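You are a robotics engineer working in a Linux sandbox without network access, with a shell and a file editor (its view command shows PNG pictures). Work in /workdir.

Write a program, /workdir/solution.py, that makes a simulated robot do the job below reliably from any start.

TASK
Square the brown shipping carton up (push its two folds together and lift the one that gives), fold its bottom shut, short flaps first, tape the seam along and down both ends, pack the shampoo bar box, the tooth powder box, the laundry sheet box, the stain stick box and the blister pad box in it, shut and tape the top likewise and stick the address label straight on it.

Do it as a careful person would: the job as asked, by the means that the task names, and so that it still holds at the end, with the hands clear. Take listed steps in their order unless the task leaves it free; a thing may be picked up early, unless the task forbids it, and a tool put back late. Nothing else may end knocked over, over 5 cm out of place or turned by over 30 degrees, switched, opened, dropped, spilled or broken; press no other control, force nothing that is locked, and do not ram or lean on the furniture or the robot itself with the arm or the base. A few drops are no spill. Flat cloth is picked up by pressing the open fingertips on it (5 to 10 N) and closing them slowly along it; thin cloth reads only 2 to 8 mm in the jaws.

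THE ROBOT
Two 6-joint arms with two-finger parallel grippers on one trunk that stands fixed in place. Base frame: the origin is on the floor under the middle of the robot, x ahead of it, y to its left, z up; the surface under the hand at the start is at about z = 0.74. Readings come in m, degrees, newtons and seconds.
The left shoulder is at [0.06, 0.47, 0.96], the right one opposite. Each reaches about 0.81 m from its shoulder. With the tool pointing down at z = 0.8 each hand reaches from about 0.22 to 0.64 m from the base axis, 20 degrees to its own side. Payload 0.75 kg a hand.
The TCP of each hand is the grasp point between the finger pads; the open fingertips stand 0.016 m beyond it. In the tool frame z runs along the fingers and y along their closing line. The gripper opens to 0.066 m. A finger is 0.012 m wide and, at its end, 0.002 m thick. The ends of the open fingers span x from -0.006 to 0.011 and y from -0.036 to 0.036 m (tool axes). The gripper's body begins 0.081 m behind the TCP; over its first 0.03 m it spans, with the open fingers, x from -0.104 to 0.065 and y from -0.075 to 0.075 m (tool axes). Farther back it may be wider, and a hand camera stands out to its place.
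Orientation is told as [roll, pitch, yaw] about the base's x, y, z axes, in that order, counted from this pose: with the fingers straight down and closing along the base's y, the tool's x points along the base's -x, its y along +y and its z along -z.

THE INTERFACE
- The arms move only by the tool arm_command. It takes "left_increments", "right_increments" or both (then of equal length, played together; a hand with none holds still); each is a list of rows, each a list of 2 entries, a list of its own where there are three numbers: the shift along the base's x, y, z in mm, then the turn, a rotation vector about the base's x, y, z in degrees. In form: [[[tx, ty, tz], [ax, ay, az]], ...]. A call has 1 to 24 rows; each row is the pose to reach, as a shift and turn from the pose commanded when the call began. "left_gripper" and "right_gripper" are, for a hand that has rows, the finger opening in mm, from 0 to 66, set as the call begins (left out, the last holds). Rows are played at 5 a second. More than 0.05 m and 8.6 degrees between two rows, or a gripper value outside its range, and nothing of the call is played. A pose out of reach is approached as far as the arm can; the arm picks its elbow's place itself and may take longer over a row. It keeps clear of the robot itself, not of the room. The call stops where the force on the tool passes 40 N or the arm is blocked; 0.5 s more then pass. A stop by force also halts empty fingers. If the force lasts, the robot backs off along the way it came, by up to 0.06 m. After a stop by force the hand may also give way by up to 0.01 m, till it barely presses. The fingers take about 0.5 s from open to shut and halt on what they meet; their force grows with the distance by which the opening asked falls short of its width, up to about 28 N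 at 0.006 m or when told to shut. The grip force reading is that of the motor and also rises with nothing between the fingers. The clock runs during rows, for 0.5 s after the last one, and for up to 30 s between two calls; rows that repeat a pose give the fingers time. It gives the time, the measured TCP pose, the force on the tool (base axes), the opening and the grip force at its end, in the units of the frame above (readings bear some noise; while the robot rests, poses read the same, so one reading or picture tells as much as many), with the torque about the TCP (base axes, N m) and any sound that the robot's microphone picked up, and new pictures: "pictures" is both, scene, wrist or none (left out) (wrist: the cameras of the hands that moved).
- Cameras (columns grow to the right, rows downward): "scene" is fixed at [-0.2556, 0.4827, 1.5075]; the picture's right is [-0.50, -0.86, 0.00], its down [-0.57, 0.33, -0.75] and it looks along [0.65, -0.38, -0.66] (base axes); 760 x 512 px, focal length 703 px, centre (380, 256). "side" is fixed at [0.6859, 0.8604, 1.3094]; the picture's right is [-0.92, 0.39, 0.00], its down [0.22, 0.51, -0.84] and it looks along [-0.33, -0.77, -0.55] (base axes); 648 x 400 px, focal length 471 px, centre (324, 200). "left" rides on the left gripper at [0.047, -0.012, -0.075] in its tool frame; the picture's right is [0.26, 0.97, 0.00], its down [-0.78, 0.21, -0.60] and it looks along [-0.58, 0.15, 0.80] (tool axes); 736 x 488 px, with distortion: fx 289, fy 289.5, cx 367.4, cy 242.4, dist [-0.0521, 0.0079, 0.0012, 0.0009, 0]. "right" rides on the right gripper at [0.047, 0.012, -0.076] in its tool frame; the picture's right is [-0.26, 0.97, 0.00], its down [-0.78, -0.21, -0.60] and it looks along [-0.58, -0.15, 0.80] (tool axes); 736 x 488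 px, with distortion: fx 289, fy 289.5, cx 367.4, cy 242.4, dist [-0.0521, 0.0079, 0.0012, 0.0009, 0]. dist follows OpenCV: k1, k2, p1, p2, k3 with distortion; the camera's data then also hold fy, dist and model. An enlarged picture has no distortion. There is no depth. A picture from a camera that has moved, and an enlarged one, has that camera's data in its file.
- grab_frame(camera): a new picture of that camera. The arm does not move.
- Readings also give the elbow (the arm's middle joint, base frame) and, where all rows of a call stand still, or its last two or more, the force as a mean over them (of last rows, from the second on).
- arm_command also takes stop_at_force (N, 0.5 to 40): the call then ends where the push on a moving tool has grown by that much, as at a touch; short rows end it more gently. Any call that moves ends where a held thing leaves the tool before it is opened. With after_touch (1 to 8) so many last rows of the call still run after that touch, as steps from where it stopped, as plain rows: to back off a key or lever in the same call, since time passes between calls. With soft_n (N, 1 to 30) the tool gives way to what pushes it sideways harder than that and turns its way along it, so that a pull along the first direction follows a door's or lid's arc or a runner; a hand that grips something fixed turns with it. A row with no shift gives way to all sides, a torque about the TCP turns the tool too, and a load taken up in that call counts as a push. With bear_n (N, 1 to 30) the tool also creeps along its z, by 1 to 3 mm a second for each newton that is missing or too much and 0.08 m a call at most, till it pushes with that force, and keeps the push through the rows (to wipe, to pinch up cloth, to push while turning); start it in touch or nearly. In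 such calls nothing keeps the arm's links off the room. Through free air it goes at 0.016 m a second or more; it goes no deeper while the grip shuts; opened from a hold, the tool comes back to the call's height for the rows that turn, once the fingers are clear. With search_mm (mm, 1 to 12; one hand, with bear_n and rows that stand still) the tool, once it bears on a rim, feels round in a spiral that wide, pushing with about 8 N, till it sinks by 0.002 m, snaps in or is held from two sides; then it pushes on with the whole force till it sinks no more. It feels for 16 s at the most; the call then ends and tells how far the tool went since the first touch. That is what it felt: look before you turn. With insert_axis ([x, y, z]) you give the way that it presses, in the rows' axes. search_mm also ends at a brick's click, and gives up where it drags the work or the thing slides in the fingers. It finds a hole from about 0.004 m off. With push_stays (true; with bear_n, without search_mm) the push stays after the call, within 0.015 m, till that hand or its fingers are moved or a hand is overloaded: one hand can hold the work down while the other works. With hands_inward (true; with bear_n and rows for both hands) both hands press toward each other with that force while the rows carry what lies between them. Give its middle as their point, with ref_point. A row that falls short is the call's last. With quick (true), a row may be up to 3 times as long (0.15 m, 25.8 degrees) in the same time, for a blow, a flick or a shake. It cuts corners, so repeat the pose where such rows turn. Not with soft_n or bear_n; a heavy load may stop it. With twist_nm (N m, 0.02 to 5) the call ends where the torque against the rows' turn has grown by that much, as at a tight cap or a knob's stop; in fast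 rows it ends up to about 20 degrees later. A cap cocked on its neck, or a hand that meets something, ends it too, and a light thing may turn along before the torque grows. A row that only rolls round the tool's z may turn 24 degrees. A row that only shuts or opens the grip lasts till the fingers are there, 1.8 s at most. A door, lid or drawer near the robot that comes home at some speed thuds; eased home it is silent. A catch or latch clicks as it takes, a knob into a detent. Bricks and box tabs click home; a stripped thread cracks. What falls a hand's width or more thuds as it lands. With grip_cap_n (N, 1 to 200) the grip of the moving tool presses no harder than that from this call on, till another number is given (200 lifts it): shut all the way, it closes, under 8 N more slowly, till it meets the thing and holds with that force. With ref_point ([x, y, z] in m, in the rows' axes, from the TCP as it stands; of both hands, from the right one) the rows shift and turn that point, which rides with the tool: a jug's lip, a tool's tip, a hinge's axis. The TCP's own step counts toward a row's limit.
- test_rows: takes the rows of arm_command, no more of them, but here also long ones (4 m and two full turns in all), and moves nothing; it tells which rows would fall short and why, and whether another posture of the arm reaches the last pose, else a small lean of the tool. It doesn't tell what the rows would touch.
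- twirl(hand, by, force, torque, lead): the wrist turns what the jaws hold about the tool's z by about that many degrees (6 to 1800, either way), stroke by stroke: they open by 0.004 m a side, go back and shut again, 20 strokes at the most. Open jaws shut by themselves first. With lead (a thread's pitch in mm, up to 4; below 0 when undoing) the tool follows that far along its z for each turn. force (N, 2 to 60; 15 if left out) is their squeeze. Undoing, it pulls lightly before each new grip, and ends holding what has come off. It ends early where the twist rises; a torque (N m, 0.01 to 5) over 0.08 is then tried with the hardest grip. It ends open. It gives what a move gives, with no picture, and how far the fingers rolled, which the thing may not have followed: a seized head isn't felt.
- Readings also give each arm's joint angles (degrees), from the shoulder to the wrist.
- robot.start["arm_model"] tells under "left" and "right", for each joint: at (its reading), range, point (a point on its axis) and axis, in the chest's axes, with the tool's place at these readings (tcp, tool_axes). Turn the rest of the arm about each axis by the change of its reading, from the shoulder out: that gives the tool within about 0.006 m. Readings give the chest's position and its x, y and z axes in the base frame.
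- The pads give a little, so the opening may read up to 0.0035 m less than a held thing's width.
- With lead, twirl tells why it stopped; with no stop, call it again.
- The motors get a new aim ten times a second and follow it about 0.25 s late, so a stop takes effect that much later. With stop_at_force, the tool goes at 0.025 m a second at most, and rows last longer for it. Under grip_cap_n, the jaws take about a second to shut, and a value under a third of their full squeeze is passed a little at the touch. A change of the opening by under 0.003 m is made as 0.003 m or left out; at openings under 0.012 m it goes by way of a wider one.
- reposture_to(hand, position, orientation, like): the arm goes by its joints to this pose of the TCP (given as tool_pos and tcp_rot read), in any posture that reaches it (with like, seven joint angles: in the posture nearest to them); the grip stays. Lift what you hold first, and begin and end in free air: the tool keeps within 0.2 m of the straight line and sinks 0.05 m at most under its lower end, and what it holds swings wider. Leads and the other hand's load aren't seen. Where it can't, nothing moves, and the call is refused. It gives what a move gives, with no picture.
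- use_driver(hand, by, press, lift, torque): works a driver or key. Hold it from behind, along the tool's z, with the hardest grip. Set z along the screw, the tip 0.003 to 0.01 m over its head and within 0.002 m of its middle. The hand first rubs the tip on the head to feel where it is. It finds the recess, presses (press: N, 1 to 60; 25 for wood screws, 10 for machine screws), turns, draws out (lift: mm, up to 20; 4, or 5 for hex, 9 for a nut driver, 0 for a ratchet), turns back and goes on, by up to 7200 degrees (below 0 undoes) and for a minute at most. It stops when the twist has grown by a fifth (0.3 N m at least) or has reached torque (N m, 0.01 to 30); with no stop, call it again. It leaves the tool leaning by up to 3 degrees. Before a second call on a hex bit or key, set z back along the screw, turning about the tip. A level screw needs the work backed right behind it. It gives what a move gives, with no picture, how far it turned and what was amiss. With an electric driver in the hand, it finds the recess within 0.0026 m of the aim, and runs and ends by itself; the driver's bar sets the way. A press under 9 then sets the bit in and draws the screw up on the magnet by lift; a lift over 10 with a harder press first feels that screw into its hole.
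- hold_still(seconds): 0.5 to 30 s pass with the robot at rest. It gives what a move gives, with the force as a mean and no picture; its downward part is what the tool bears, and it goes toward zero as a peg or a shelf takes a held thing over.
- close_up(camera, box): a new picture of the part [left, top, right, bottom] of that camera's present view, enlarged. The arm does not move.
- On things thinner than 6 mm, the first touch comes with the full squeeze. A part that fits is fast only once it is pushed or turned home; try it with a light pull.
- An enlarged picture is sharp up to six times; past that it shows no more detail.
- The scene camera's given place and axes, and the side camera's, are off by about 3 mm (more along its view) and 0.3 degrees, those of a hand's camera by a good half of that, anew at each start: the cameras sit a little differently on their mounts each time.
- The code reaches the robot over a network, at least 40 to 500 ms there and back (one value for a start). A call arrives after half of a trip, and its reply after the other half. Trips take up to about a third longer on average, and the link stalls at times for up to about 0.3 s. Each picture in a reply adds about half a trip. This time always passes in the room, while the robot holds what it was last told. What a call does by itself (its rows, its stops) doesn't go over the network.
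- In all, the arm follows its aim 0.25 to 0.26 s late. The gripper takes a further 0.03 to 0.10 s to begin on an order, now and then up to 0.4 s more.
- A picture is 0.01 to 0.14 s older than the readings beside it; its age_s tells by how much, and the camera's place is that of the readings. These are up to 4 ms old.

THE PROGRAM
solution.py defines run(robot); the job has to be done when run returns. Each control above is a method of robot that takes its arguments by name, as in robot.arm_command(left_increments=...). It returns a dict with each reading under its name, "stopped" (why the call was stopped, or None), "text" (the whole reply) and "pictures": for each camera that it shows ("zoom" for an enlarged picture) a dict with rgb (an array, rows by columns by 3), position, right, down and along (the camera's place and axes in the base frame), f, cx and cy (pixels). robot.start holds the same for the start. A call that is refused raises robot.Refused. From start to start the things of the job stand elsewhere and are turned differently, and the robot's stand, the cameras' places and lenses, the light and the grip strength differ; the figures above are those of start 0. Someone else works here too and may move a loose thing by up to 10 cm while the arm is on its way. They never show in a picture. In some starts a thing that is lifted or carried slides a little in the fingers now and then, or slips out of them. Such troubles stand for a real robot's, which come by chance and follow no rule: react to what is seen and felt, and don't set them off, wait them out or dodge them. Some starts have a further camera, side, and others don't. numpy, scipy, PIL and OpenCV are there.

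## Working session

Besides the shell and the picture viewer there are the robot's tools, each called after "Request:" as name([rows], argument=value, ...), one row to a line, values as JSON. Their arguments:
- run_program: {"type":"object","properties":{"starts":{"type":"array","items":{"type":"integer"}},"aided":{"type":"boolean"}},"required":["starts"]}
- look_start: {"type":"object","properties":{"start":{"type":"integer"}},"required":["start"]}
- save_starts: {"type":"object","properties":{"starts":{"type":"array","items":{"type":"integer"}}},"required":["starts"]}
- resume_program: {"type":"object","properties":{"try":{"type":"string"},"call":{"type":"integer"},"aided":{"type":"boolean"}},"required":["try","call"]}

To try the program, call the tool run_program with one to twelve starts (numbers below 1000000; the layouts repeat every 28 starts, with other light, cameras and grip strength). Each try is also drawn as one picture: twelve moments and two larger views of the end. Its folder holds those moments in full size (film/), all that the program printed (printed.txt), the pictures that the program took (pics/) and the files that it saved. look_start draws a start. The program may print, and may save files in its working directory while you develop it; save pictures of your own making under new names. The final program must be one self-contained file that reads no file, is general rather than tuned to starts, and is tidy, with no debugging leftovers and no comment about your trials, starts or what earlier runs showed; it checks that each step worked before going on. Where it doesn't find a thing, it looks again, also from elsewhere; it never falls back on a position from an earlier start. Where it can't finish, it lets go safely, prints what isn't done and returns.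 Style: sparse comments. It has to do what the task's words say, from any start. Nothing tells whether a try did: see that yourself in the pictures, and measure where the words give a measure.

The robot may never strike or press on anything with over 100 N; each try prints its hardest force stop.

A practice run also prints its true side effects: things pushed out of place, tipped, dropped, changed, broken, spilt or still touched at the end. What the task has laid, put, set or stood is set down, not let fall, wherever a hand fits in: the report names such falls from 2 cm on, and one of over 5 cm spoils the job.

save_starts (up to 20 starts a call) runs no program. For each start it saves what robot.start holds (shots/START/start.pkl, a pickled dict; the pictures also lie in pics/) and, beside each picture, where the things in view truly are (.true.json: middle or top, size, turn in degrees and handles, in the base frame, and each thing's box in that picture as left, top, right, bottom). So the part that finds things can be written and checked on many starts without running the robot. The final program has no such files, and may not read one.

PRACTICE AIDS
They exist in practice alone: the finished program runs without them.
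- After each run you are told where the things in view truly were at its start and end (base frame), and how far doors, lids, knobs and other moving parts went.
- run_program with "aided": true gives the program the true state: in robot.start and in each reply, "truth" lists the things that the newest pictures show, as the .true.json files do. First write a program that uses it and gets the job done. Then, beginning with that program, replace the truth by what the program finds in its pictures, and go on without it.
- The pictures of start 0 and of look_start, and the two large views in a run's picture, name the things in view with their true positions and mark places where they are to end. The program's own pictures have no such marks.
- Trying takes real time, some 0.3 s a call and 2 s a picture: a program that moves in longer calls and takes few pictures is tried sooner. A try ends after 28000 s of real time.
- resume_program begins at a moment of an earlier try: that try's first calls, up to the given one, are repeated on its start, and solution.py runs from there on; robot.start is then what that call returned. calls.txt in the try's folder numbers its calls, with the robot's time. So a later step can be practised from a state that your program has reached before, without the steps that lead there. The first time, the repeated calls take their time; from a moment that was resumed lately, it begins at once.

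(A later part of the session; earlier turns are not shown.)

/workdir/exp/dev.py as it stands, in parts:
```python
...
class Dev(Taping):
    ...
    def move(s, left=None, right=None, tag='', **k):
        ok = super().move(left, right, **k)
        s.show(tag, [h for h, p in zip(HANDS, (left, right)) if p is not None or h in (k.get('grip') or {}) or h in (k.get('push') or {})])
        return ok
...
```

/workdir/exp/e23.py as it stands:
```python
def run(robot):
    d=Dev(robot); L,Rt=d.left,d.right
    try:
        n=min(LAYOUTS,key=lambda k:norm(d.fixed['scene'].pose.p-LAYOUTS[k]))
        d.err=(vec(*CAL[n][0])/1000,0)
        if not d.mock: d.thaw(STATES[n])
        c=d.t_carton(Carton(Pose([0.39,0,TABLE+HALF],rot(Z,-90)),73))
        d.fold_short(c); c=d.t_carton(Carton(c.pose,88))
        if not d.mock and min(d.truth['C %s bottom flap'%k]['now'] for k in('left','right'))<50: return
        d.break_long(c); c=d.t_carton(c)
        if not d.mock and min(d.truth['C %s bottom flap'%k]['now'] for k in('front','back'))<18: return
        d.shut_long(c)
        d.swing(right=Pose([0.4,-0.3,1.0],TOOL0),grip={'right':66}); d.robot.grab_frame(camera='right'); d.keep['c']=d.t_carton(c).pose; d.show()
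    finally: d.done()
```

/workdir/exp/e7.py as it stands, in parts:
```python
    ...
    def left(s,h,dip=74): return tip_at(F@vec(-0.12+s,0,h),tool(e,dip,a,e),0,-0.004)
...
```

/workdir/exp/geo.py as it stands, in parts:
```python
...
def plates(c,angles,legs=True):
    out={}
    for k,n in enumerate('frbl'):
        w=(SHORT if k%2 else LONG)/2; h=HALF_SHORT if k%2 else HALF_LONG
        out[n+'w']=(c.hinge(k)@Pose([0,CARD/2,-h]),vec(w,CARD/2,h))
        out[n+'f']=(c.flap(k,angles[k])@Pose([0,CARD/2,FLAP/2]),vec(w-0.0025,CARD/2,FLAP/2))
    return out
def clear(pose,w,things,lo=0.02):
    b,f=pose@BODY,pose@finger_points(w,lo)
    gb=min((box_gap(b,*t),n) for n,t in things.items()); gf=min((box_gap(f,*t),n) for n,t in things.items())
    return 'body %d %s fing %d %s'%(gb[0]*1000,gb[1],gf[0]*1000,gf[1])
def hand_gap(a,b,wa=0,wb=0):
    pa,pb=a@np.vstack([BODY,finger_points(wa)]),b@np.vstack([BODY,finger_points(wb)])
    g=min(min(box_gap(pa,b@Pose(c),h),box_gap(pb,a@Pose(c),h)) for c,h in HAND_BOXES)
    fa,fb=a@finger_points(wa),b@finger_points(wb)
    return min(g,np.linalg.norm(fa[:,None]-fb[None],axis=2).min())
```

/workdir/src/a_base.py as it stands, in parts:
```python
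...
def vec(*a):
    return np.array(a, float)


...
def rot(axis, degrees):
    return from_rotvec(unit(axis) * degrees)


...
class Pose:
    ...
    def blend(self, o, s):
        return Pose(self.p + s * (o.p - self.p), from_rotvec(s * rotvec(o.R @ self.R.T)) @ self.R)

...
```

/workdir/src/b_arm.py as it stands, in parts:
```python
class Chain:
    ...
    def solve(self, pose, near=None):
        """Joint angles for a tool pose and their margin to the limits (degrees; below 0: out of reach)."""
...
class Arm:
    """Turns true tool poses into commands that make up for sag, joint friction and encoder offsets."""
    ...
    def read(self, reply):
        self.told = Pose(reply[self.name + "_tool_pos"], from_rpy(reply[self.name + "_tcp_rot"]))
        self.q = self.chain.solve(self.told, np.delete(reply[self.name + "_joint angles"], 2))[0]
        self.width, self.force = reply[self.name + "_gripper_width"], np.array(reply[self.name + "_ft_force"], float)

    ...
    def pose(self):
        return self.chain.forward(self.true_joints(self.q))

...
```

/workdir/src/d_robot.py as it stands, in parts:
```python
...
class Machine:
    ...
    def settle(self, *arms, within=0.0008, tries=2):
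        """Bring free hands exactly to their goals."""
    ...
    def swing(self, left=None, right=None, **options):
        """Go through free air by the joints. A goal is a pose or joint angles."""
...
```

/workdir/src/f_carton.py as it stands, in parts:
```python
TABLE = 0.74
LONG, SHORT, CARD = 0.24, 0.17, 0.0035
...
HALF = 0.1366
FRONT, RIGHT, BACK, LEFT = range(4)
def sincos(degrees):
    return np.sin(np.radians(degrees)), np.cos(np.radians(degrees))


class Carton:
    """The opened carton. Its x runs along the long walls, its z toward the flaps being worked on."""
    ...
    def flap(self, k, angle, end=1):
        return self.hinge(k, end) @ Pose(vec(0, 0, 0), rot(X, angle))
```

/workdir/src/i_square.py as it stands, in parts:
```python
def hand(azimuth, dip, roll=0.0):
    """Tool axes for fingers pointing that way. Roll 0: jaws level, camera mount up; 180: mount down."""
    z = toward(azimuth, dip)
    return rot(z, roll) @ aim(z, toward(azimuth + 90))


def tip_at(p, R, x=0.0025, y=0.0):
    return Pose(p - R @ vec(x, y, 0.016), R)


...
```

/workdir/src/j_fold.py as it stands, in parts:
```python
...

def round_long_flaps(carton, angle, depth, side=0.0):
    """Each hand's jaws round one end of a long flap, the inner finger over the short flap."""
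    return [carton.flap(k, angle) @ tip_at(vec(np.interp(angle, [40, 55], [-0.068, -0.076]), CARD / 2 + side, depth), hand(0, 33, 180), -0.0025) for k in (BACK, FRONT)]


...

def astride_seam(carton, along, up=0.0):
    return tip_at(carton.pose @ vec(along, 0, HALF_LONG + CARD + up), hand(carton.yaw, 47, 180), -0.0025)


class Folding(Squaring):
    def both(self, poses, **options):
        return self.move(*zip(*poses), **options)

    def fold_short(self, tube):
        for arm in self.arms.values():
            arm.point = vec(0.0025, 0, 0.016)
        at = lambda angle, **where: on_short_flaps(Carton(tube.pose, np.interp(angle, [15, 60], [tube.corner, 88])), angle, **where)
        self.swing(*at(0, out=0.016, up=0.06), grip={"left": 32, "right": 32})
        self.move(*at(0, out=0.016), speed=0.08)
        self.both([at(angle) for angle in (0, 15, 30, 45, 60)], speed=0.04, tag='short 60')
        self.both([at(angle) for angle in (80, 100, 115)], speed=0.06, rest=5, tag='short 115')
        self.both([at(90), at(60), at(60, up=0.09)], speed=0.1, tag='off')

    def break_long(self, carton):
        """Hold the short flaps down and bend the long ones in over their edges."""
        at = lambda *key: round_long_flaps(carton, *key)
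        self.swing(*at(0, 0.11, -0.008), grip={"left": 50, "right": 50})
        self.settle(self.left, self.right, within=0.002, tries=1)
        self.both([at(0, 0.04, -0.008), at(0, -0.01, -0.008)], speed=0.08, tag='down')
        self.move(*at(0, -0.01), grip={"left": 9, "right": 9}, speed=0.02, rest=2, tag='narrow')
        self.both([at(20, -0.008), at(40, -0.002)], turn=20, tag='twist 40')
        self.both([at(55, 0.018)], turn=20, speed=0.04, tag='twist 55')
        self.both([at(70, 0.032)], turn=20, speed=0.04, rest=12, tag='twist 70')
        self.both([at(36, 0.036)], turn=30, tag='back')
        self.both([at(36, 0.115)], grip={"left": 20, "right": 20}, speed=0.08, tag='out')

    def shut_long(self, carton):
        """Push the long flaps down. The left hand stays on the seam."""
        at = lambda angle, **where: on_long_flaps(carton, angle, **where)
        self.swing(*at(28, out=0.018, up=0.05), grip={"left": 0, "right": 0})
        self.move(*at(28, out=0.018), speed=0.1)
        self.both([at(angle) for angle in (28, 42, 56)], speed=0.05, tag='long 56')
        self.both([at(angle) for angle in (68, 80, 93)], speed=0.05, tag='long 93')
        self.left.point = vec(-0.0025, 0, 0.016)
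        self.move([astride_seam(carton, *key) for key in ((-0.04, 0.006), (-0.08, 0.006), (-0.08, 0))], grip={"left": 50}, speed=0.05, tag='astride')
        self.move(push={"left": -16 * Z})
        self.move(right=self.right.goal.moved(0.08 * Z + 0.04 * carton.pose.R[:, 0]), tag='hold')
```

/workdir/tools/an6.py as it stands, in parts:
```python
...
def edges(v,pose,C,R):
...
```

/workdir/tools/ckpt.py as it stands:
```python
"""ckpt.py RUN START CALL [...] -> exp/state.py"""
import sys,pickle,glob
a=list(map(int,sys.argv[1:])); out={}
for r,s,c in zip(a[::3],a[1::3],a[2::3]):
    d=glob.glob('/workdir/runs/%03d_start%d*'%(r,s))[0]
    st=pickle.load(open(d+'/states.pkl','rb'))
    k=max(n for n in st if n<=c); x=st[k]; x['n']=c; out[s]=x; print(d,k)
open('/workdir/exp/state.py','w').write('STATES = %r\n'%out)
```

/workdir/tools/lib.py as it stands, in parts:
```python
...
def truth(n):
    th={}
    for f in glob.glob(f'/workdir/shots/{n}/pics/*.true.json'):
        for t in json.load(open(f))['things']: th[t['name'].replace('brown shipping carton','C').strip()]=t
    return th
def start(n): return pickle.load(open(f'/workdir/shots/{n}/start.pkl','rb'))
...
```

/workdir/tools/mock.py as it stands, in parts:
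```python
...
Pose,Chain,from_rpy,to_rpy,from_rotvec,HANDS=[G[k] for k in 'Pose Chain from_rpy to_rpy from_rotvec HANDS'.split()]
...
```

```bash
cd /workdir && grep STOP -c runs/040_start9/log.txt; grep -o 'stopped in row.\{0,330\}' runs/040_start9/log.txt | cut -c1-330 | head -3; python - <<'EOF'
s=open('/workdir/src/j_fold.py').read()
a=s.index('def round_long_flaps'); b=s.index('def astride_seam')
s=s[:a]+'''def round_back_flap(carton, angle, along, depth, side=0.0):
    """Each hand's jaws round one end of the far flap, the inner finger over the short flap."""
    return [carton.flap(BACK, angle) @ tip_at(vec(end * along, CARD / 2 + side, depth), hand(90 + 90 * end, 60, 180), -0.0025) for end in (-1, 1)]


def on_long_flaps(carton, back, front, out=0.0, up=0.0):
    return [tip_at(carton.flap(k, angle) @ vec(-0.012, CARD + out + 0.005 * sincos(angle)[1], 0.066) + up * Z, hand(carton.yaw + turn, 47, 180))
            for k, angle, turn in ((BACK, back, -8), (FRONT, front, 168))]


'''+s[b:]
a=s.index('    def break_long'); b=s.index('        self.left.point = vec(-0.0025')
s=s[:a]+'''    def break_long(self, carton):
        """Hold the short flaps down and bend the far flap in over their edges."""
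        at = lambda *key: round_back_flap(carton, *key)
        self.swing(*at(0, 0.085, 0.105, -0.008), grip={"left": 50, "right": 50})
        self.settle(self.left, self.right, within=0.002, tries=1)
        self.both([at(0, 0.085, 0.03, -0.008), at(0, 0.085, -0.006, -0.008)], speed=0.08, tag='down')
        self.move(*at(0, 0.085, -0.006), grip={"left": 9, "right": 9}, speed=0.02, rest=2, tag='narrow')
        self.both([at(20, 0.085, -0.004), at(35, 0.085, 0.004)], turn=20, tag='twist 35')
        self.both([at(50, 0.092, 0.018)], turn=20, speed=0.04, tag='twist 50')
        self.both([at(68, 0.1, 0.034)], turn=20, speed=0.04, rest=8, tag='twist 68')
        self.both([at(34, 0.1, 0.036)], turn=30, tag='back')
        self.both([at(34, 0.1, 0.11)], grip={"left": 24, "right": 24}, speed=0.08, tag='out')

    def shut_long(self, carton):
        """Push the long flaps down. The left hand stays on the seam."""
        at = lambda *angles, **where: on_long_flaps(carton, *angles, **where)
        self.swing(*at(30, 0, out=0.018, up=0.05), grip={"left": 0, "right": 0})
        self.move(*at(30, 0, out=0.018), speed=0.1)
        self.both([at(*key) for key in ((33, 0), (44, 18), (52, 32))], speed=0.05, tag='long 32')
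        self.both([at(*key) for key in ((60, 46), (66, 60))], speed=0.05, tag='long 60')
        self.both([at(angle, angle) for angle in (78, 93)], speed=0.05, tag='long 93')
'''+s[b:]
s=s.replace("for angle in (80, 100, 115)], speed=0.06, rest=5","for angle in (80, 100, 112)], speed=0.06, rest=3")
open('/workdir/src/j_fold.py','w').write(s)
s=open('/workdir/exp/e23.py').read()
s=s.replace("min(d.truth['C %s bottom flap'%k]['now'] for k in('front','back'))<18","(d.truth['C back bottom flap']['now']<18 or c.pose.R[2,2]<0.999)").replace("        d.fold_short(c); c=","        if d.robot.n<44: d.fold_short(c)\n        c=")
open('/workdir/exp/e23.py','w').write(s)
EOF
python tools/ckpt.py 40 9 45; ./build.sh exp/state.py exp/e23.py && python tools/mock.py 9 && python - <<'EOF'
exec(open('/workdir/tools/lib.py').read()); exec(open('/workdir/exp/geo.py').read())
c=Carton(Pose([0.39,0,TABLE+HALF],rot(Z,-90))); st=start(9); CH={h:Arm(h,st).chain for h in HANDS}
for psi,u,z,act in ((0,0.085,0.105,0),(0,0.085,-0.006,0),(20,0.085,-0.004,15),(35,0.085,0.004,30),(50,0.092,0.018,45),(68,0.1,0.034,62),(34,0.1,0.11,34)):
    a,b=round_back_flap(c,psi,u,z); P=plates(c,[0,90,act,90])
    print(psi,[ clear(a,0.009,{n:P[n]},0.0) for n in('lw','lf','bf','ff')],round(hand_gap(a,b),3),CH['left'].solve(a),)
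for phi in((30,0),(52,32),(93,93)):
    a,b=on_long_flaps(c,*phi); P=plates(c,[phi[1],90,phi[0],90]); print(phi,clear(a,0,P),clear(b,0,P),round(hand_gap(a,b),3))
P=plates(c,[0,88,35,88])
p0=round_back_flap(c,34,0.1,0.11); p1=on_long_flaps(c,30,0,0.018,0.05)
for s in np.linspace(0,1,5): a,b=[u.blend(v,s) for u,v in zip(p0,p1)]; print(clear(a,0.01,P,0),clear(b,0.01,P,0),round(hand_gap(a,b),3))
EOF
```

```text
0
stopped in row 6 (left hand): the force on the tool passed its limit at 46 N (the readings are from after the stop); the commanded pose is now the measured one | l [445 87 952] d=[-0.0 -0.0 -0.0] r=[0.0 0.0 0.0] F=[-3 1 5] w=11.5 q=[38 21 118 144 41 -46] | r [346 -84 956] d=[-0.0 -0.0 -0.0] r=[0.0 0.0 0.0] F=[5 3 2] w=10.0 q=[28
stopped in row 3 (right hand): the held thing left the tool; the commanded pose is now the measured one | l [449 84 954] d=[-0.0 -0.0 -0.0] r=[0.0 0.0 0.0] F=[0 0 0] w=11.1 q=[37 20 114 127 34 -21] | r [339 -85 957] d=[-0.0 -0.0 -0.0] r=[0.0 0.0 0.0] F=[-1 -2 0] w=11.1 q=[29 26 101 82 75 112] # bbf=31.8 btf=-0.5 fbf=31.4 ftf=-0.
stopped in row 6 (left hand): the arm was blocked; the commanded pose is now the measured one | l [480 109 1044] d=[-0.0 -0.0 -0.0] r=[0.0 0.0 0.0] F=[-5 3 -2] w=4.3 q=[34 16 83 26 47 128] | r [358 -25 1023] d=[-0.0 -0.0 -0.0] r=[0.0 0.0 0.0] F=[3 2 0] w=2.7 q=[42 24 73 45 69 110] # bbf=11.5 btf=-0.5 fbf=3.9 lbf=72.7 lw=88.7 rbf
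/workdir/runs/040_start9 45
call 13 row 2 left ['jump [ 45.  14. 105. -18.   9. 139.]->[ 46.  14. 108. -49.   7. 168.]']
call 13 row 2 right ['jump [ 44.  14. 106. -16.   8. 137.]->[ 45.  13. 109. -48.   6. 167.]']
call 14 row 0 left ['limit -62 q=[  48.   13.  113. -120.   12.  237.]']
call 14 row 0 right ['limit -64 q=[  47.   12.  114. -123.   12.  239.]']
call 15 row 0 left ['limit -78 q=[  51.   12.  119. -139.   25.  253.]']
call 15 row 0 right ['limit -79 q=[  50.   11.  120. -140.   25.  254.]']
start 9 calls 26 t 62
0 ['body 172 lw fing 114 lw', 'body 170 lf fing 105 lf', 'body 97 bf fing 19 bf', 'body 137 ff fing 157 ff'] 0.15 (array([ 33.83,  30.43,  53.4 ,  24.99,  79.41, 122.84]), np.float64(39.57094900906742))
0 ['body 76 lw fing 22 lw', 'body 74 lf fing 0 lf', 'body 5 bf fing 2 bf', 'body 96 ff fing 140 ff'] 0.15 (array([ 33.83,  32.23,  71.7 ,  28.23,  61.39, 113.32]), np.float64(37.76633776729721))
20 ['body 52 lw fing 19 lw', 'body 51 lf fing 0 lf', 'body 4 bf fing 0 bf', 'body 58 ff fing 110 ff'] 0.15 (array([ 38.3 ,  23.01,  88.84,  20.67,  36.27, 109.64]), np.float64(46.99379516578449))
35 ['body 35 lw fing 19 lw', 'body 33 lf fing 1 lf', 'body 10 bf fing 0 bf', 'body 28 ff fing 88 ff'] 0.15 (array([ 42.37,  18.03,  99.98,   6.67,  17.33, 117.16]), np.float64(51.97397430826123))
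50 ['body 18 lw fing 18 lw', 'body 16 lf fing 8 lf', 'body 25 bf fing -1 bf', 'body 15 ff fing 63 ff'] 0.164 (array([  46.53,   14.2 ,  111.44, -100.3 ,    8.03, -141.51]), np.float64(33.492114763855))
68 ['body 0 lw fing 10 lw', 'body 1 lf fing 7 lf', 'body 43 bf fing -1 bf', 'body 0 ff fing 39 ff'] 0.18 (array([  51.58,   15.03,  122.66, -144.13,   32.92, -103.22]), np.float64(30.86936391095722))
34 ['body 122 lw fing 94 lw', 'body 120 lf fing 89 lf', 'body 109 bf fing 24 bf', 'body 44 ff fing 65 ff'] 0.18 (array([ 46.63,   2.89, 102.75,  -0.99,  30.25, 127.92]), np.float64(47.083347356850055))
(30, 0) body 16 bf fing 2 bf body 12 ff fing -1 ff 0.125
(52, 32) body 21 bf fing 4 bf body 19 ff fing 4 ff 0.086
(93, 93) body 19 bf fing 6 bf body 17 ff fing 6 ff 0.037
body 44 ff fing 24 bf body 44 ff fing 24 bf 0.18
body 59 ff fing 23 bf body 53 ff fing 45 ff 0.147
body 78 ff fing 29 bf body 61 ff fing 31 ff 0.133
body 73 bf fing 40 bf body 60 ff fing 19 ff 0.132
body 67 bf fing 53 bf body 54 ff fing 31 ff 0.143
```

```bash
cd /workdir && wc -l src/*.py exp/dev.py && cat src/a_base.py src/b_arm.py
```

```text
   89 src/a_base.py
  131 src/b_arm.py
   39 src/c_cam.py
  109 src/d_robot.py
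   42 src/e_fit.py
   29 src/f_carton.py
   50 src/g_calib.py
   15 src/h_job.py
   85 src/i_square.py
   59 src/j_fold.py
   29 src/k_tape.py
  138 exp/dev.py
  815 total
import numpy as np
import cv2
from scipy.optimize import least_squares, minimize
from scipy.spatial.transform import Rotation

X, Y, Z = np.eye(3)
TOOL0 = np.diag([-1.0, 1.0, -1.0])
HANDS = ("left", "right")


def vec(*a):
    return np.array(a, float)


def unit(v):
    v = np.asarray(v, float)
    return v / (np.linalg.norm(v) + 1e-12)


def norm(v):
    return float(np.linalg.norm(v))


def rot(axis, degrees):
    return from_rotvec(unit(axis) * degrees)


def rotvec(R):
    return Rotation.from_matrix(R).as_rotvec(degrees=True)


def from_rotvec(v):
    return cv2.Rodrigues(np.radians(np.array(v, float)))[0]


def wrap(a, period=360.0):
    return (a + period / 2) % period - period / 2


def heading(v):
    return float(np.degrees(np.arctan2(v[1], v[0])))


def toward(azimuth, dip=0.0):
    a, d = np.radians([azimuth, dip])
    return vec(np.cos(a) * np.cos(d), np.sin(a) * np.cos(d), -np.sin(d))


class Pose:
    def __init__(self, p, R=None):
        self.p = np.array(p, float)
        self.R = np.eye(3) if R is None else np.array(R, float)

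    def __matmul__(self, o):
        if isinstance(o, Pose):
            return Pose(self.p + self.R @ o.p, self.R @ o.R)
        return np.asarray(o, float) @ self.R.T + self.p

    def inv(self):
        return Pose(-self.R.T @ self.p, self.R.T)

    def moved(self, d):
        return Pose(self.p + d, self.R)

    def turned(self, axis, degrees, about=None):
        R = rot(axis, degrees)
        c = self.p if about is None else np.asarray(about, float)
        return Pose(c + R @ (self.p - c), R @ self.R)

    def blend(self, o, s):
        return Pose(self.p + s * (o.p - self.p), from_rotvec(s * rotvec(o.R @ self.R.T)) @ self.R)

    def gap(self, o):
        return norm(o.p - self.p), norm(rotvec(o.R @ self.R.T))


def aim(fingers, closing):
    """Tool axes with z along `fingers` and y as near to `closing` as can be."""
    z = unit(fingers)
    y = unit(np.asarray(closing, float) - z * np.dot(closing, z))
    return np.column_stack([np.cross(y, z), y, z])


def from_rpy(rpy):
    return Rotation.from_euler("xyz", rpy, degrees=True).as_matrix() @ TOOL0


def to_rpy(R):
    return Rotation.from_matrix(R @ TOOL0).as_euler("xyz", degrees=True)
class Chain:
    """One arm's kinematics, taken from the robot's own description."""

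    def __init__(self, model, chest):
        keep = [0, 1, 3, 4, 5, 6]
        self.at = np.array(model["at"])[keep]
        self.range = np.array(model["range"])[keep]
        self.point = np.array(model["point"])[keep] + chest
        self.axis = np.array([unit(a) for a in np.array(model["axis"])[keep]])
        self.tool = Pose(np.array(model["tcp"]) + chest, Rotation.from_matrix(np.array(model["tool_axes"]).T).as_matrix())
        self.shoulder, elbow, wrist = self.point[1], self.point[2], self.point[4]
        self.upper, self.fore, self.hand = norm(elbow - self.shoulder), norm(wrist - elbow), norm(self.tool.p - wrist)
        self.side = self.axis[0][2]
        self.crank = np.degrees(np.arccos((elbow - self.shoulder)[2] / self.upper))
        self.crank *= np.sign(np.dot(elbow - self.shoulder, toward(self.side * self.at[0])))
        self.crank -= self.at[1]

    def solve(self, pose, near=None):
        """Joint angles for a tool pose and their margin to the limits (degrees; below 0: out of reach)."""
        w = pose.p - self.hand * pose.R[:, 2] - self.shoulder
        azimuth, d = heading(w), norm(w)
        c = (d * d - self.upper ** 2 - self.fore ** 2) / (2 * self.upper * self.fore)
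        bend = np.degrees(np.arccos(np.clip(c, -1, 1)))
        lean = np.degrees(np.arctan2(np.hypot(w[0], w[1]), w[2]))
        lean -= np.degrees(np.arctan2(self.fore * np.sin(np.radians(bend)), self.upper + self.fore * np.cos(np.radians(bend))))
        local = (rot(Z, azimuth) @ rot(Y, lean + bend)).T @ pose.R
        b = np.degrees(np.arccos(np.clip(local[2, 2], -1, 1)))
        a = heading(local[:, 2])
        best = None
        for roll, pitch in ((a, b), (wrap(a + 180), -b)):
            spin = heading(((rot(Z, roll) @ rot(Y, pitch)).T @ local)[:, 0])
            q = vec(self.side * azimuth, lean - self.crank, bend + self.crank, self.side * roll, pitch, self.side * spin)
            if near is not None:
                q[[3, 5]] = near[[3, 5]] + wrap(q[[3, 5]] - near[[3, 5]])
            cost = -pitch if near is None else np.abs(q - near)[3:].sum()
            if best is None or cost < best[0]:
                best = cost, q
        q = best[1]
        margin = min((q - self.range[:, 0]).min(), (self.range[:, 1] - q).min(), (self.upper + self.fore - d) * 1000)
        return q, margin

    def links(self, q):
        """A point and the axis of each joint, and the tool pose."""
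        p, R, points, axes = vec(0, 0, 0), np.eye(3), [], []
        for k in range(6):
            points.append(p + R @ self.point[k])
            axes.append(R @ self.axis[k])
            R = R @ rot(self.axis[k], q[k] - self.at[k])
            p = points[k] - R @ self.point[k]
        return np.array(points), np.array(axes), Pose(p, R) @ self.tool

    def forward(self, q):
        return self.links(q)[2]

    def jacobian(self, q):
        points, axes, tool = self.links(q)
        return np.vstack([np.cross(axes, tool.p - points).T, axes.T])

    def torques(self, q, loads=()):
        """Joint torques of the arm's own weight and of loads (force, place in the tool frame)."""
        points, axes, tool = self.links(q)
        forces = [(1, -7.8 * Z, (points[1] + points[2]) / 2), (2, -8.8 * Z, (points[2] + points[4]) / 2), (5, -7.8 * Z, tool @ vec(0, 0, -0.1))]
        forces += [(5, f, tool @ p) for f, p in loads]
        return sum((np.cross(p - points, f) * axes).sum(1) * (np.arange(6) <= last) for last, f, p in forces)


class Arm:
    """Turns true tool poses into commands that make up for sag, joint friction and encoder offsets."""

    FRICTION = vec(0.15, 0.22, 0.33, 0.22, 0.18, 0.14)
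    LOADED_FRICTION = vec(0, 0.08, 0.02, 0, 0, 0)
    SAG = vec(0.85, 0.15, 0.14, 0.62, 0.35, 1.0)
    FLEX = vec(0, 0.03, 0.1, 0.5, 0.1, 0)

    def __init__(self, name, start):
        self.name = name
        self.chain = Chain(start["arm_model"][name], np.array(start["chest position"], float))
        self.offset, self.drift, self.bias, self.way = np.zeros((4, 6))
        self.lens = Pose(vec(0, 0, 0))
        self.load, self.push, self.point = [], vec(0, 0, 0), vec(0, 0, 0.016)
        self.read(start)
        self.resume()

    def read(self, reply):
        self.told = Pose(reply[self.name + "_tool_pos"], from_rpy(reply[self.name + "_tcp_rot"]))
        self.q = self.chain.solve(self.told, np.delete(reply[self.name + "_joint angles"], 2))[0]
        self.width, self.force = reply[self.name + "_gripper_width"], np.array(reply[self.name + "_ft_force"], float)

    def strain(self, q):
        return self.chain.torques(q, self.load + [(-self.push, self.point)])

    def true_joints(self, q):
        return q + self.offset + self.FLEX * self.strain(q)

    @property
    def pose(self):
        return self.chain.forward(self.true_joints(self.q))

    def let_be(self):
        """Take the place where the tool stands as its goal."""
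        self.goal, self.aim = self.pose, self.q.copy()

    def resume(self):
        """Start anew from the command that holds the arm where it is."""
        self.let_be()
        self.sent = self.chain.forward(self.q - self.SAG * self.strain(self.q) - self.drift)

    def command(self, pose):
        q = self.chain.solve(pose, self.aim + self.offset)[0] - self.offset
        weight = self.strain(q)
        q -= self.FLEX * weight
        step = q - self.aim
        self.way = np.clip(self.way + step / 0.04, -1, 1)
        self.bias *= np.exp(-np.abs(step).max() / 40)
        self.goal, self.aim = pose, q
        band = self.FRICTION + self.LOADED_FRICTION * np.abs(weight)
        return self.chain.forward(q - self.SAG * weight + band * self.way - self.drift - self.bias)

    def learn(self):
        """Put what the free arm is off by down to the model."""
        off = np.clip(self.q - self.aim, -1, 1)
        self.drift, self.bias = np.clip(self.drift + 0.35 * off, -1, 1), np.clip(self.bias + 0.65 * off, -1, 1)
        self.aim = self.q.copy()

    @property
    def tip(self):
        return self.pose @ self.point

    @property
    def lag(self):
        return self.goal.p - self.pose.p
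```

```bash
cd /workdir && cat src/c_cam.py src/d_robot.py src/f_carton.py src/j_fold.py
```

```text
class View:
    """A picture with its camera."""

    def __init__(self, picture):
        self.rgb = np.asarray(picture["rgb"])
        self.pose = Pose(picture["position"], np.column_stack([picture[k] for k in ("right", "down", "along")]))
        self.pose.R = Rotation.from_matrix(self.pose.R).as_matrix()
        self.f = vec(picture["f"], picture.get("fy", picture["f"]))
        self.c = vec(picture["cx"], picture["cy"])
        self.dist = np.array(picture.get("dist", np.zeros(5)), float)
        self.size = vec(self.rgb.shape[1], self.rgb.shape[0])
        self.arm = None

    def project(self, points, pose=None):
        pose = pose or self.pose
        p = (np.asarray(points, float) - pose.p) @ pose.R
        depth = np.maximum(p[..., 2], 1e-3)
        x, y = np.clip(p[..., 0] / depth, -2.2, 2.2), np.clip(p[..., 1] / depth, -2.2, 2.2)
        k1, k2, p1, p2, k3 = self.dist
        r = x * x + y * y
        g = 1 + r * (k1 + r * (k2 + r * k3))
        u = x * g + 2 * p1 * x * y + p2 * (r + 2 * x * x)
        v = y * g + 2 * p2 * x * y + p1 * (r + 2 * y * y)
        return np.stack([u, v], -1) * self.f + self.c

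    def rays(self, pixels):
        K = np.array([[self.f[0], 0, self.c[0]], [0, self.f[1], self.c[1]], [0, 0, 1]])
        n = cv2.undistortPoints(np.array(pixels, float).reshape(-1, 1, 2), K, self.dist)[:, 0]
        return np.column_stack([n, np.ones(len(n))]) @ self.pose.R.T

    def on_level(self, pixels, z):
        d = self.rays(pixels)
        return self.pose.p + d * ((z - self.pose.p[2]) / d[:, 2])[:, None]

    def sample(self, image, pixels, outside=0):
        px = np.asarray(pixels, np.float32)
        flat = px.reshape(-1, px.shape[-2], 2)
        got = cv2.remap(image, flat[..., 0], flat[..., 1], cv2.INTER_LINEAR, borderMode=cv2.BORDER_CONSTANT, borderValue=outside)
        return got.reshape(px.shape[:-1] + image.shape[2:])
class Trouble(Exception):
    """A step did not work."""


class Machine:
    """Both arms and the cameras."""

    def __init__(self, robot):
        self.robot = robot
        self.left, self.right = (Arm(name, robot.start) for name in HANDS)
        self.arms = {"left": self.left, "right": self.right}
        self.fixed = {name: View(p) for name, p in robot.start["pictures"].items() if name in ("scene", "side")}
        self.stopped = None

    def take(self, reply):
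        for arm in self.arms.values():
            arm.read(reply)
        self.stopped = reply.get("stopped") or ("out of reach" if "out of reach" in reply["text"] else None)
        return reply

    def move(self, left=None, right=None, speed=0.15, turn=37.0, grip=None, push=None, rest=0, ease=True, **options):
        """Take the hands along their poses, leg by leg in step (m/s, degrees/s). By hand: grip in mm, push in N at the end."""
        grip = dict(grip or {})
        push = {name: (self.arms[name].push, np.zeros(3) + force) for name, force in (push or {}).items()}
        paths = {name: [] for name in [*grip, *push]}
        paths.update({name: [p] if isinstance(p, Pose) else list(p) for name, p in zip(HANDS, (left, right)) if p is not None})
        legs = max(1, *map(len, paths.values()))
        for name, path in paths.items():
            path.insert(0, self.arms[name].goal)
            path += [path[-1]] * (legs + 1 - len(path))
        gaps = np.array([[path[k].gap(path[k + 1]) for k in range(legs)] for path in paths.values()])
        marks = np.r_[0, np.cumsum((gaps / (0.2 * vec(speed, turn))).max((0, 2)) + 1e-6)]
        marks *= max([1] + [norm(b - a) / 3 / marks[-1] for a, b in push.values()])
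        tail = min(0.25 * marks[-1], 0.3) if ease and marks[-1] > 0.5 else 0
        times = np.linspace(0, marks[-1] - tail, int(np.ceil(marks[-1] - tail - 1e-3)) + 1)[1:].tolist()
        times += [marks[-1]] * (rest + (tail > 0 or not times))
        places = np.interp(times, marks, np.arange(legs + 1))
        arms = [self.arms[name] for name in paths]
        rows = [[arm.sent for arm in arms]]
        for s in places:
            k = min(int(s), legs - 1)
            for name, (old, new) in push.items():
                self.arms[name].push = old + (new - old) * np.interp(s, np.arange(legs + 1), marks) / marks[-1]
            last, row = rows[-1], [arm.command(paths[arm.name][k].blend(paths[arm.name][k + 1], s - k)) for arm in arms]
            parts = int(max((a.gap(b) / vec(0.048, 8.4)).max() for a, b in zip(last, row))) + 1
            rows += [[a.blend(b, (n + 1) / parts) for a, b in zip(last, row)] for n in range(parts)]
        for first in range(1, len(rows), 24):
            call = dict(options)
            for arm, poses in zip(arms, zip(*rows[first:first + 24])):
                call[arm.name + "_increments"] = [[(1000 * (p.p - arm.sent.p)).tolist(), rotvec(p.R @ arm.sent.R.T).tolist()] for p in poses]
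                arm.sent = poses[-1]
                if arm.name in grip:
                    call[arm.name + "_gripper"] = float(grip.pop(arm.name))
            self.take(self.robot.arm_command(**call))
            if self.stopped:
                for arm in arms:
                    arm.push = vec(0, 0, 0)
                    arm.resume()
                return False
        return True

    def settle(self, *arms, within=0.0008, tries=2):
        """Bring free hands exactly to their goals."""
        for _ in range(tries):
            off = [arm for arm in arms if norm(arm.lag) > within]
            if not off:
                break
            for arm in off:
                arm.learn()
            self.move(**{arm.name: arm.goal for arm in off})

    def feel(self, *arms, way=-Z, first=0.006, reach=0.02, step=0.003):
        """Step the hands on until each is held up. Gives how far each got, or None where it met nothing."""
        start = {arm: (arm.goal, arm.tip) for arm in arms}
        got = dict.fromkeys(arms)
        for far in np.arange(first, reach + step / 2, step):
            free = [arm for arm in arms if got[arm] is None]
            if free:
                whole = self.move(**{arm.name: start[arm][0].moved(far * way) for arm in free}, speed=0.025)
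                for arm in free:
                    gone = (arm.tip - start[arm][1]) @ way
                    if far - gone > 0.0025 or not whole:
                        got[arm] = gone
        return [got[arm] for arm in arms]

    def swing(self, left=None, right=None, **options):
        """Go through free air by the joints. A goal is a pose or joint angles."""
        paths = {}
        for name, goal in zip(HANDS, (left, right)):
            if goal is not None:
                arm = self.arms[name]
                here = arm.chain.solve(arm.goal, arm.aim + arm.offset)[0]
                there = arm.chain.solve(goal)[0] if isinstance(goal, Pose) else goal
                paths[name] = [arm.chain.forward(here + s * (there - here)) for s in np.linspace(0, 1, 25)[1:]]
        return self.move(**paths, **{"speed": 0.2, **options})

    def reposture(self, arm, pose, joints=None):
        q = (arm.chain.solve(pose)[0] if joints is None else joints) - arm.offset
        q -= (arm.SAG + arm.FLEX) * arm.strain(q)
        sent = arm.chain.forward(q)
        self.take(self.robot.reposture_to(hand=arm.name, position=sent.p.tolist(), orientation=to_rpy(sent.R).tolist(), like=np.insert(q, 2, 0).tolist()))
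        arm.sent = sent
        arm.let_be()

    def hand_view(self, arm):
        view = View(self.robot.grab_frame(camera=arm.name)["pictures"][arm.name])
        view.arm, view.q, view.mount = arm, arm.q.copy(), arm.told.inv() @ view.pose
        view.pose = arm.pose @ view.mount @ arm.lens
        return view
TABLE = 0.74
LONG, SHORT, CARD = 0.24, 0.17, 0.0035
HALF_LONG, HALF_SHORT, FLAP = 0.051, 0.047, 0.086
HALF = 0.1366
FRONT, RIGHT, BACK, LEFT = range(4)


def sincos(degrees):
    return np.sin(np.radians(degrees)), np.cos(np.radians(degrees))


class Carton:
    """The opened carton. Its x runs along the long walls, its z toward the flaps being worked on."""

    def __init__(self, pose, corner=90.0):
        self.pose, self.corner, self.yaw = pose, corner, heading(pose.R[:, 0])

    def hinge(self, k, end=1):
        """A flap's crease: x along it, y out of the carton, z along the unfolded flap."""
        sin, cos = sincos(self.corner)
        side = 1 if k in (RIGHT, BACK) else -1
        if k in (FRONT, BACK):
            p, out = side * SHORT / 2 * vec(cos, sin, 0) + end * HALF_LONG * Z, side * Y
        else:
            p, out = side * LONG / 2 * X + end * HALF_SHORT * Z, side * vec(sin, -cos, 0)
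        return self.pose @ Pose(p, aim(end * Z, out))

    def flap(self, k, angle, end=1):
        return self.hinge(k, end) @ Pose(vec(0, 0, 0), rot(X, angle))
def on_short_flaps(carton, angle, out=0.0, up=0.0):
    """Each hand's lower pad against a short flap."""
    return [tip_at(carton.flap(k, angle) @ vec(0, CARD + out, 0.062) + up * Z, hand(heading(-carton.hinge(k).R[:, 1]), 62, 90), y=-0.016)
            for k in (LEFT, RIGHT)]


def round_back_flap(carton, angle, along, depth, side=0.0):
    """Each hand's jaws round one end of the far flap, the inner finger over the short flap."""
    return [carton.flap(BACK, angle) @ tip_at(vec(end * along, CARD / 2 + side, depth), hand(90 + 90 * end, 60, 180), -0.0025) for end in (-1, 1)]


def on_long_flaps(carton, back, front, out=0.0, up=0.0):
    return [tip_at(carton.flap(k, angle) @ vec(-0.012, CARD + out + 0.005 * sincos(angle)[1], 0.066) + up * Z, hand(carton.yaw + turn, 47, 180))
            for k, angle, turn in ((BACK, back, -8), (FRONT, front, 168))]


def astride_seam(carton, along, up=0.0):
    return tip_at(carton.pose @ vec(along, 0, HALF_LONG + CARD + up), hand(carton.yaw, 47, 180), -0.0025)


class Folding(Squaring):
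    def both(self, poses, **options):
        return self.move(*zip(*poses), **options)

    def fold_short(self, tube):
        for arm in self.arms.values():
            arm.point = vec(0.0025, 0, 0.016)
        at = lambda angle, **where: on_short_flaps(Carton(tube.pose, np.interp(angle, [15, 60], [tube.corner, 88])), angle, **where)
        self.swing(*at(0, out=0.016, up=0.06), grip={"left": 32, "right": 32})
        self.move(*at(0, out=0.016), speed=0.08)
        self.both([at(angle) for angle in (0, 15, 30, 45, 60)], speed=0.04, tag='short 60')
        self.both([at(angle) for angle in (80, 100, 112)], speed=0.06, rest=3, tag='short 115')
        self.both([at(90), at(60), at(60, up=0.09)], speed=0.1, tag='off')

    def break_long(self, carton):
        """Hold the short flaps down and bend the far flap in over their edges."""
        at = lambda *key: round_back_flap(carton, *key)
        self.swing(*at(0, 0.085, 0.105, -0.008), grip={"left": 50, "right": 50})
        self.settle(self.left, self.right, within=0.002, tries=1)
        self.both([at(0, 0.085, 0.03, -0.008), at(0, 0.085, -0.006, -0.008)], speed=0.08, tag='down')
        self.move(*at(0, 0.085, -0.006), grip={"left": 9, "right": 9}, speed=0.02, rest=2, tag='narrow')
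        self.both([at(20, 0.085, -0.004), at(35, 0.085, 0.004)], turn=20, tag='twist 35')
        self.both([at(50, 0.092, 0.018)], turn=20, speed=0.04, tag='twist 50')
        self.both([at(68, 0.1, 0.034)], turn=20, speed=0.04, rest=8, tag='twist 68')
        self.both([at(34, 0.1, 0.036)], turn=30, tag='back')
        self.both([at(34, 0.1, 0.11)], grip={"left": 24, "right": 24}, speed=0.08, tag='out')

    def shut_long(self, carton):
        """Push the long flaps down. The left hand stays on the seam."""
        at = lambda *angles, **where: on_long_flaps(carton, *angles, **where)
        self.swing(*at(30, 0, out=0.018, up=0.05), grip={"left": 0, "right": 0})
        self.move(*at(30, 0, out=0.018), speed=0.1)
        self.both([at(*key) for key in ((33, 0), (44, 18), (52, 32))], speed=0.05, tag='long 32')
        self.both([at(*key) for key in ((60, 46), (66, 60))], speed=0.05, tag='long 60')
        self.both([at(angle, angle) for angle in (78, 93)], speed=0.05, tag='long 93')
        self.left.point = vec(-0.0025, 0, 0.016)
        self.move([astride_seam(carton, *key) for key in ((-0.04, 0.006), (-0.08, 0.006), (-0.08, 0))], grip={"left": 50}, speed=0.05, tag='astride')
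        self.move(push={"left": -16 * Z})
        self.move(right=self.right.goal.moved(0.08 * Z + 0.04 * carton.pose.R[:, 0]), tag='hold')
```

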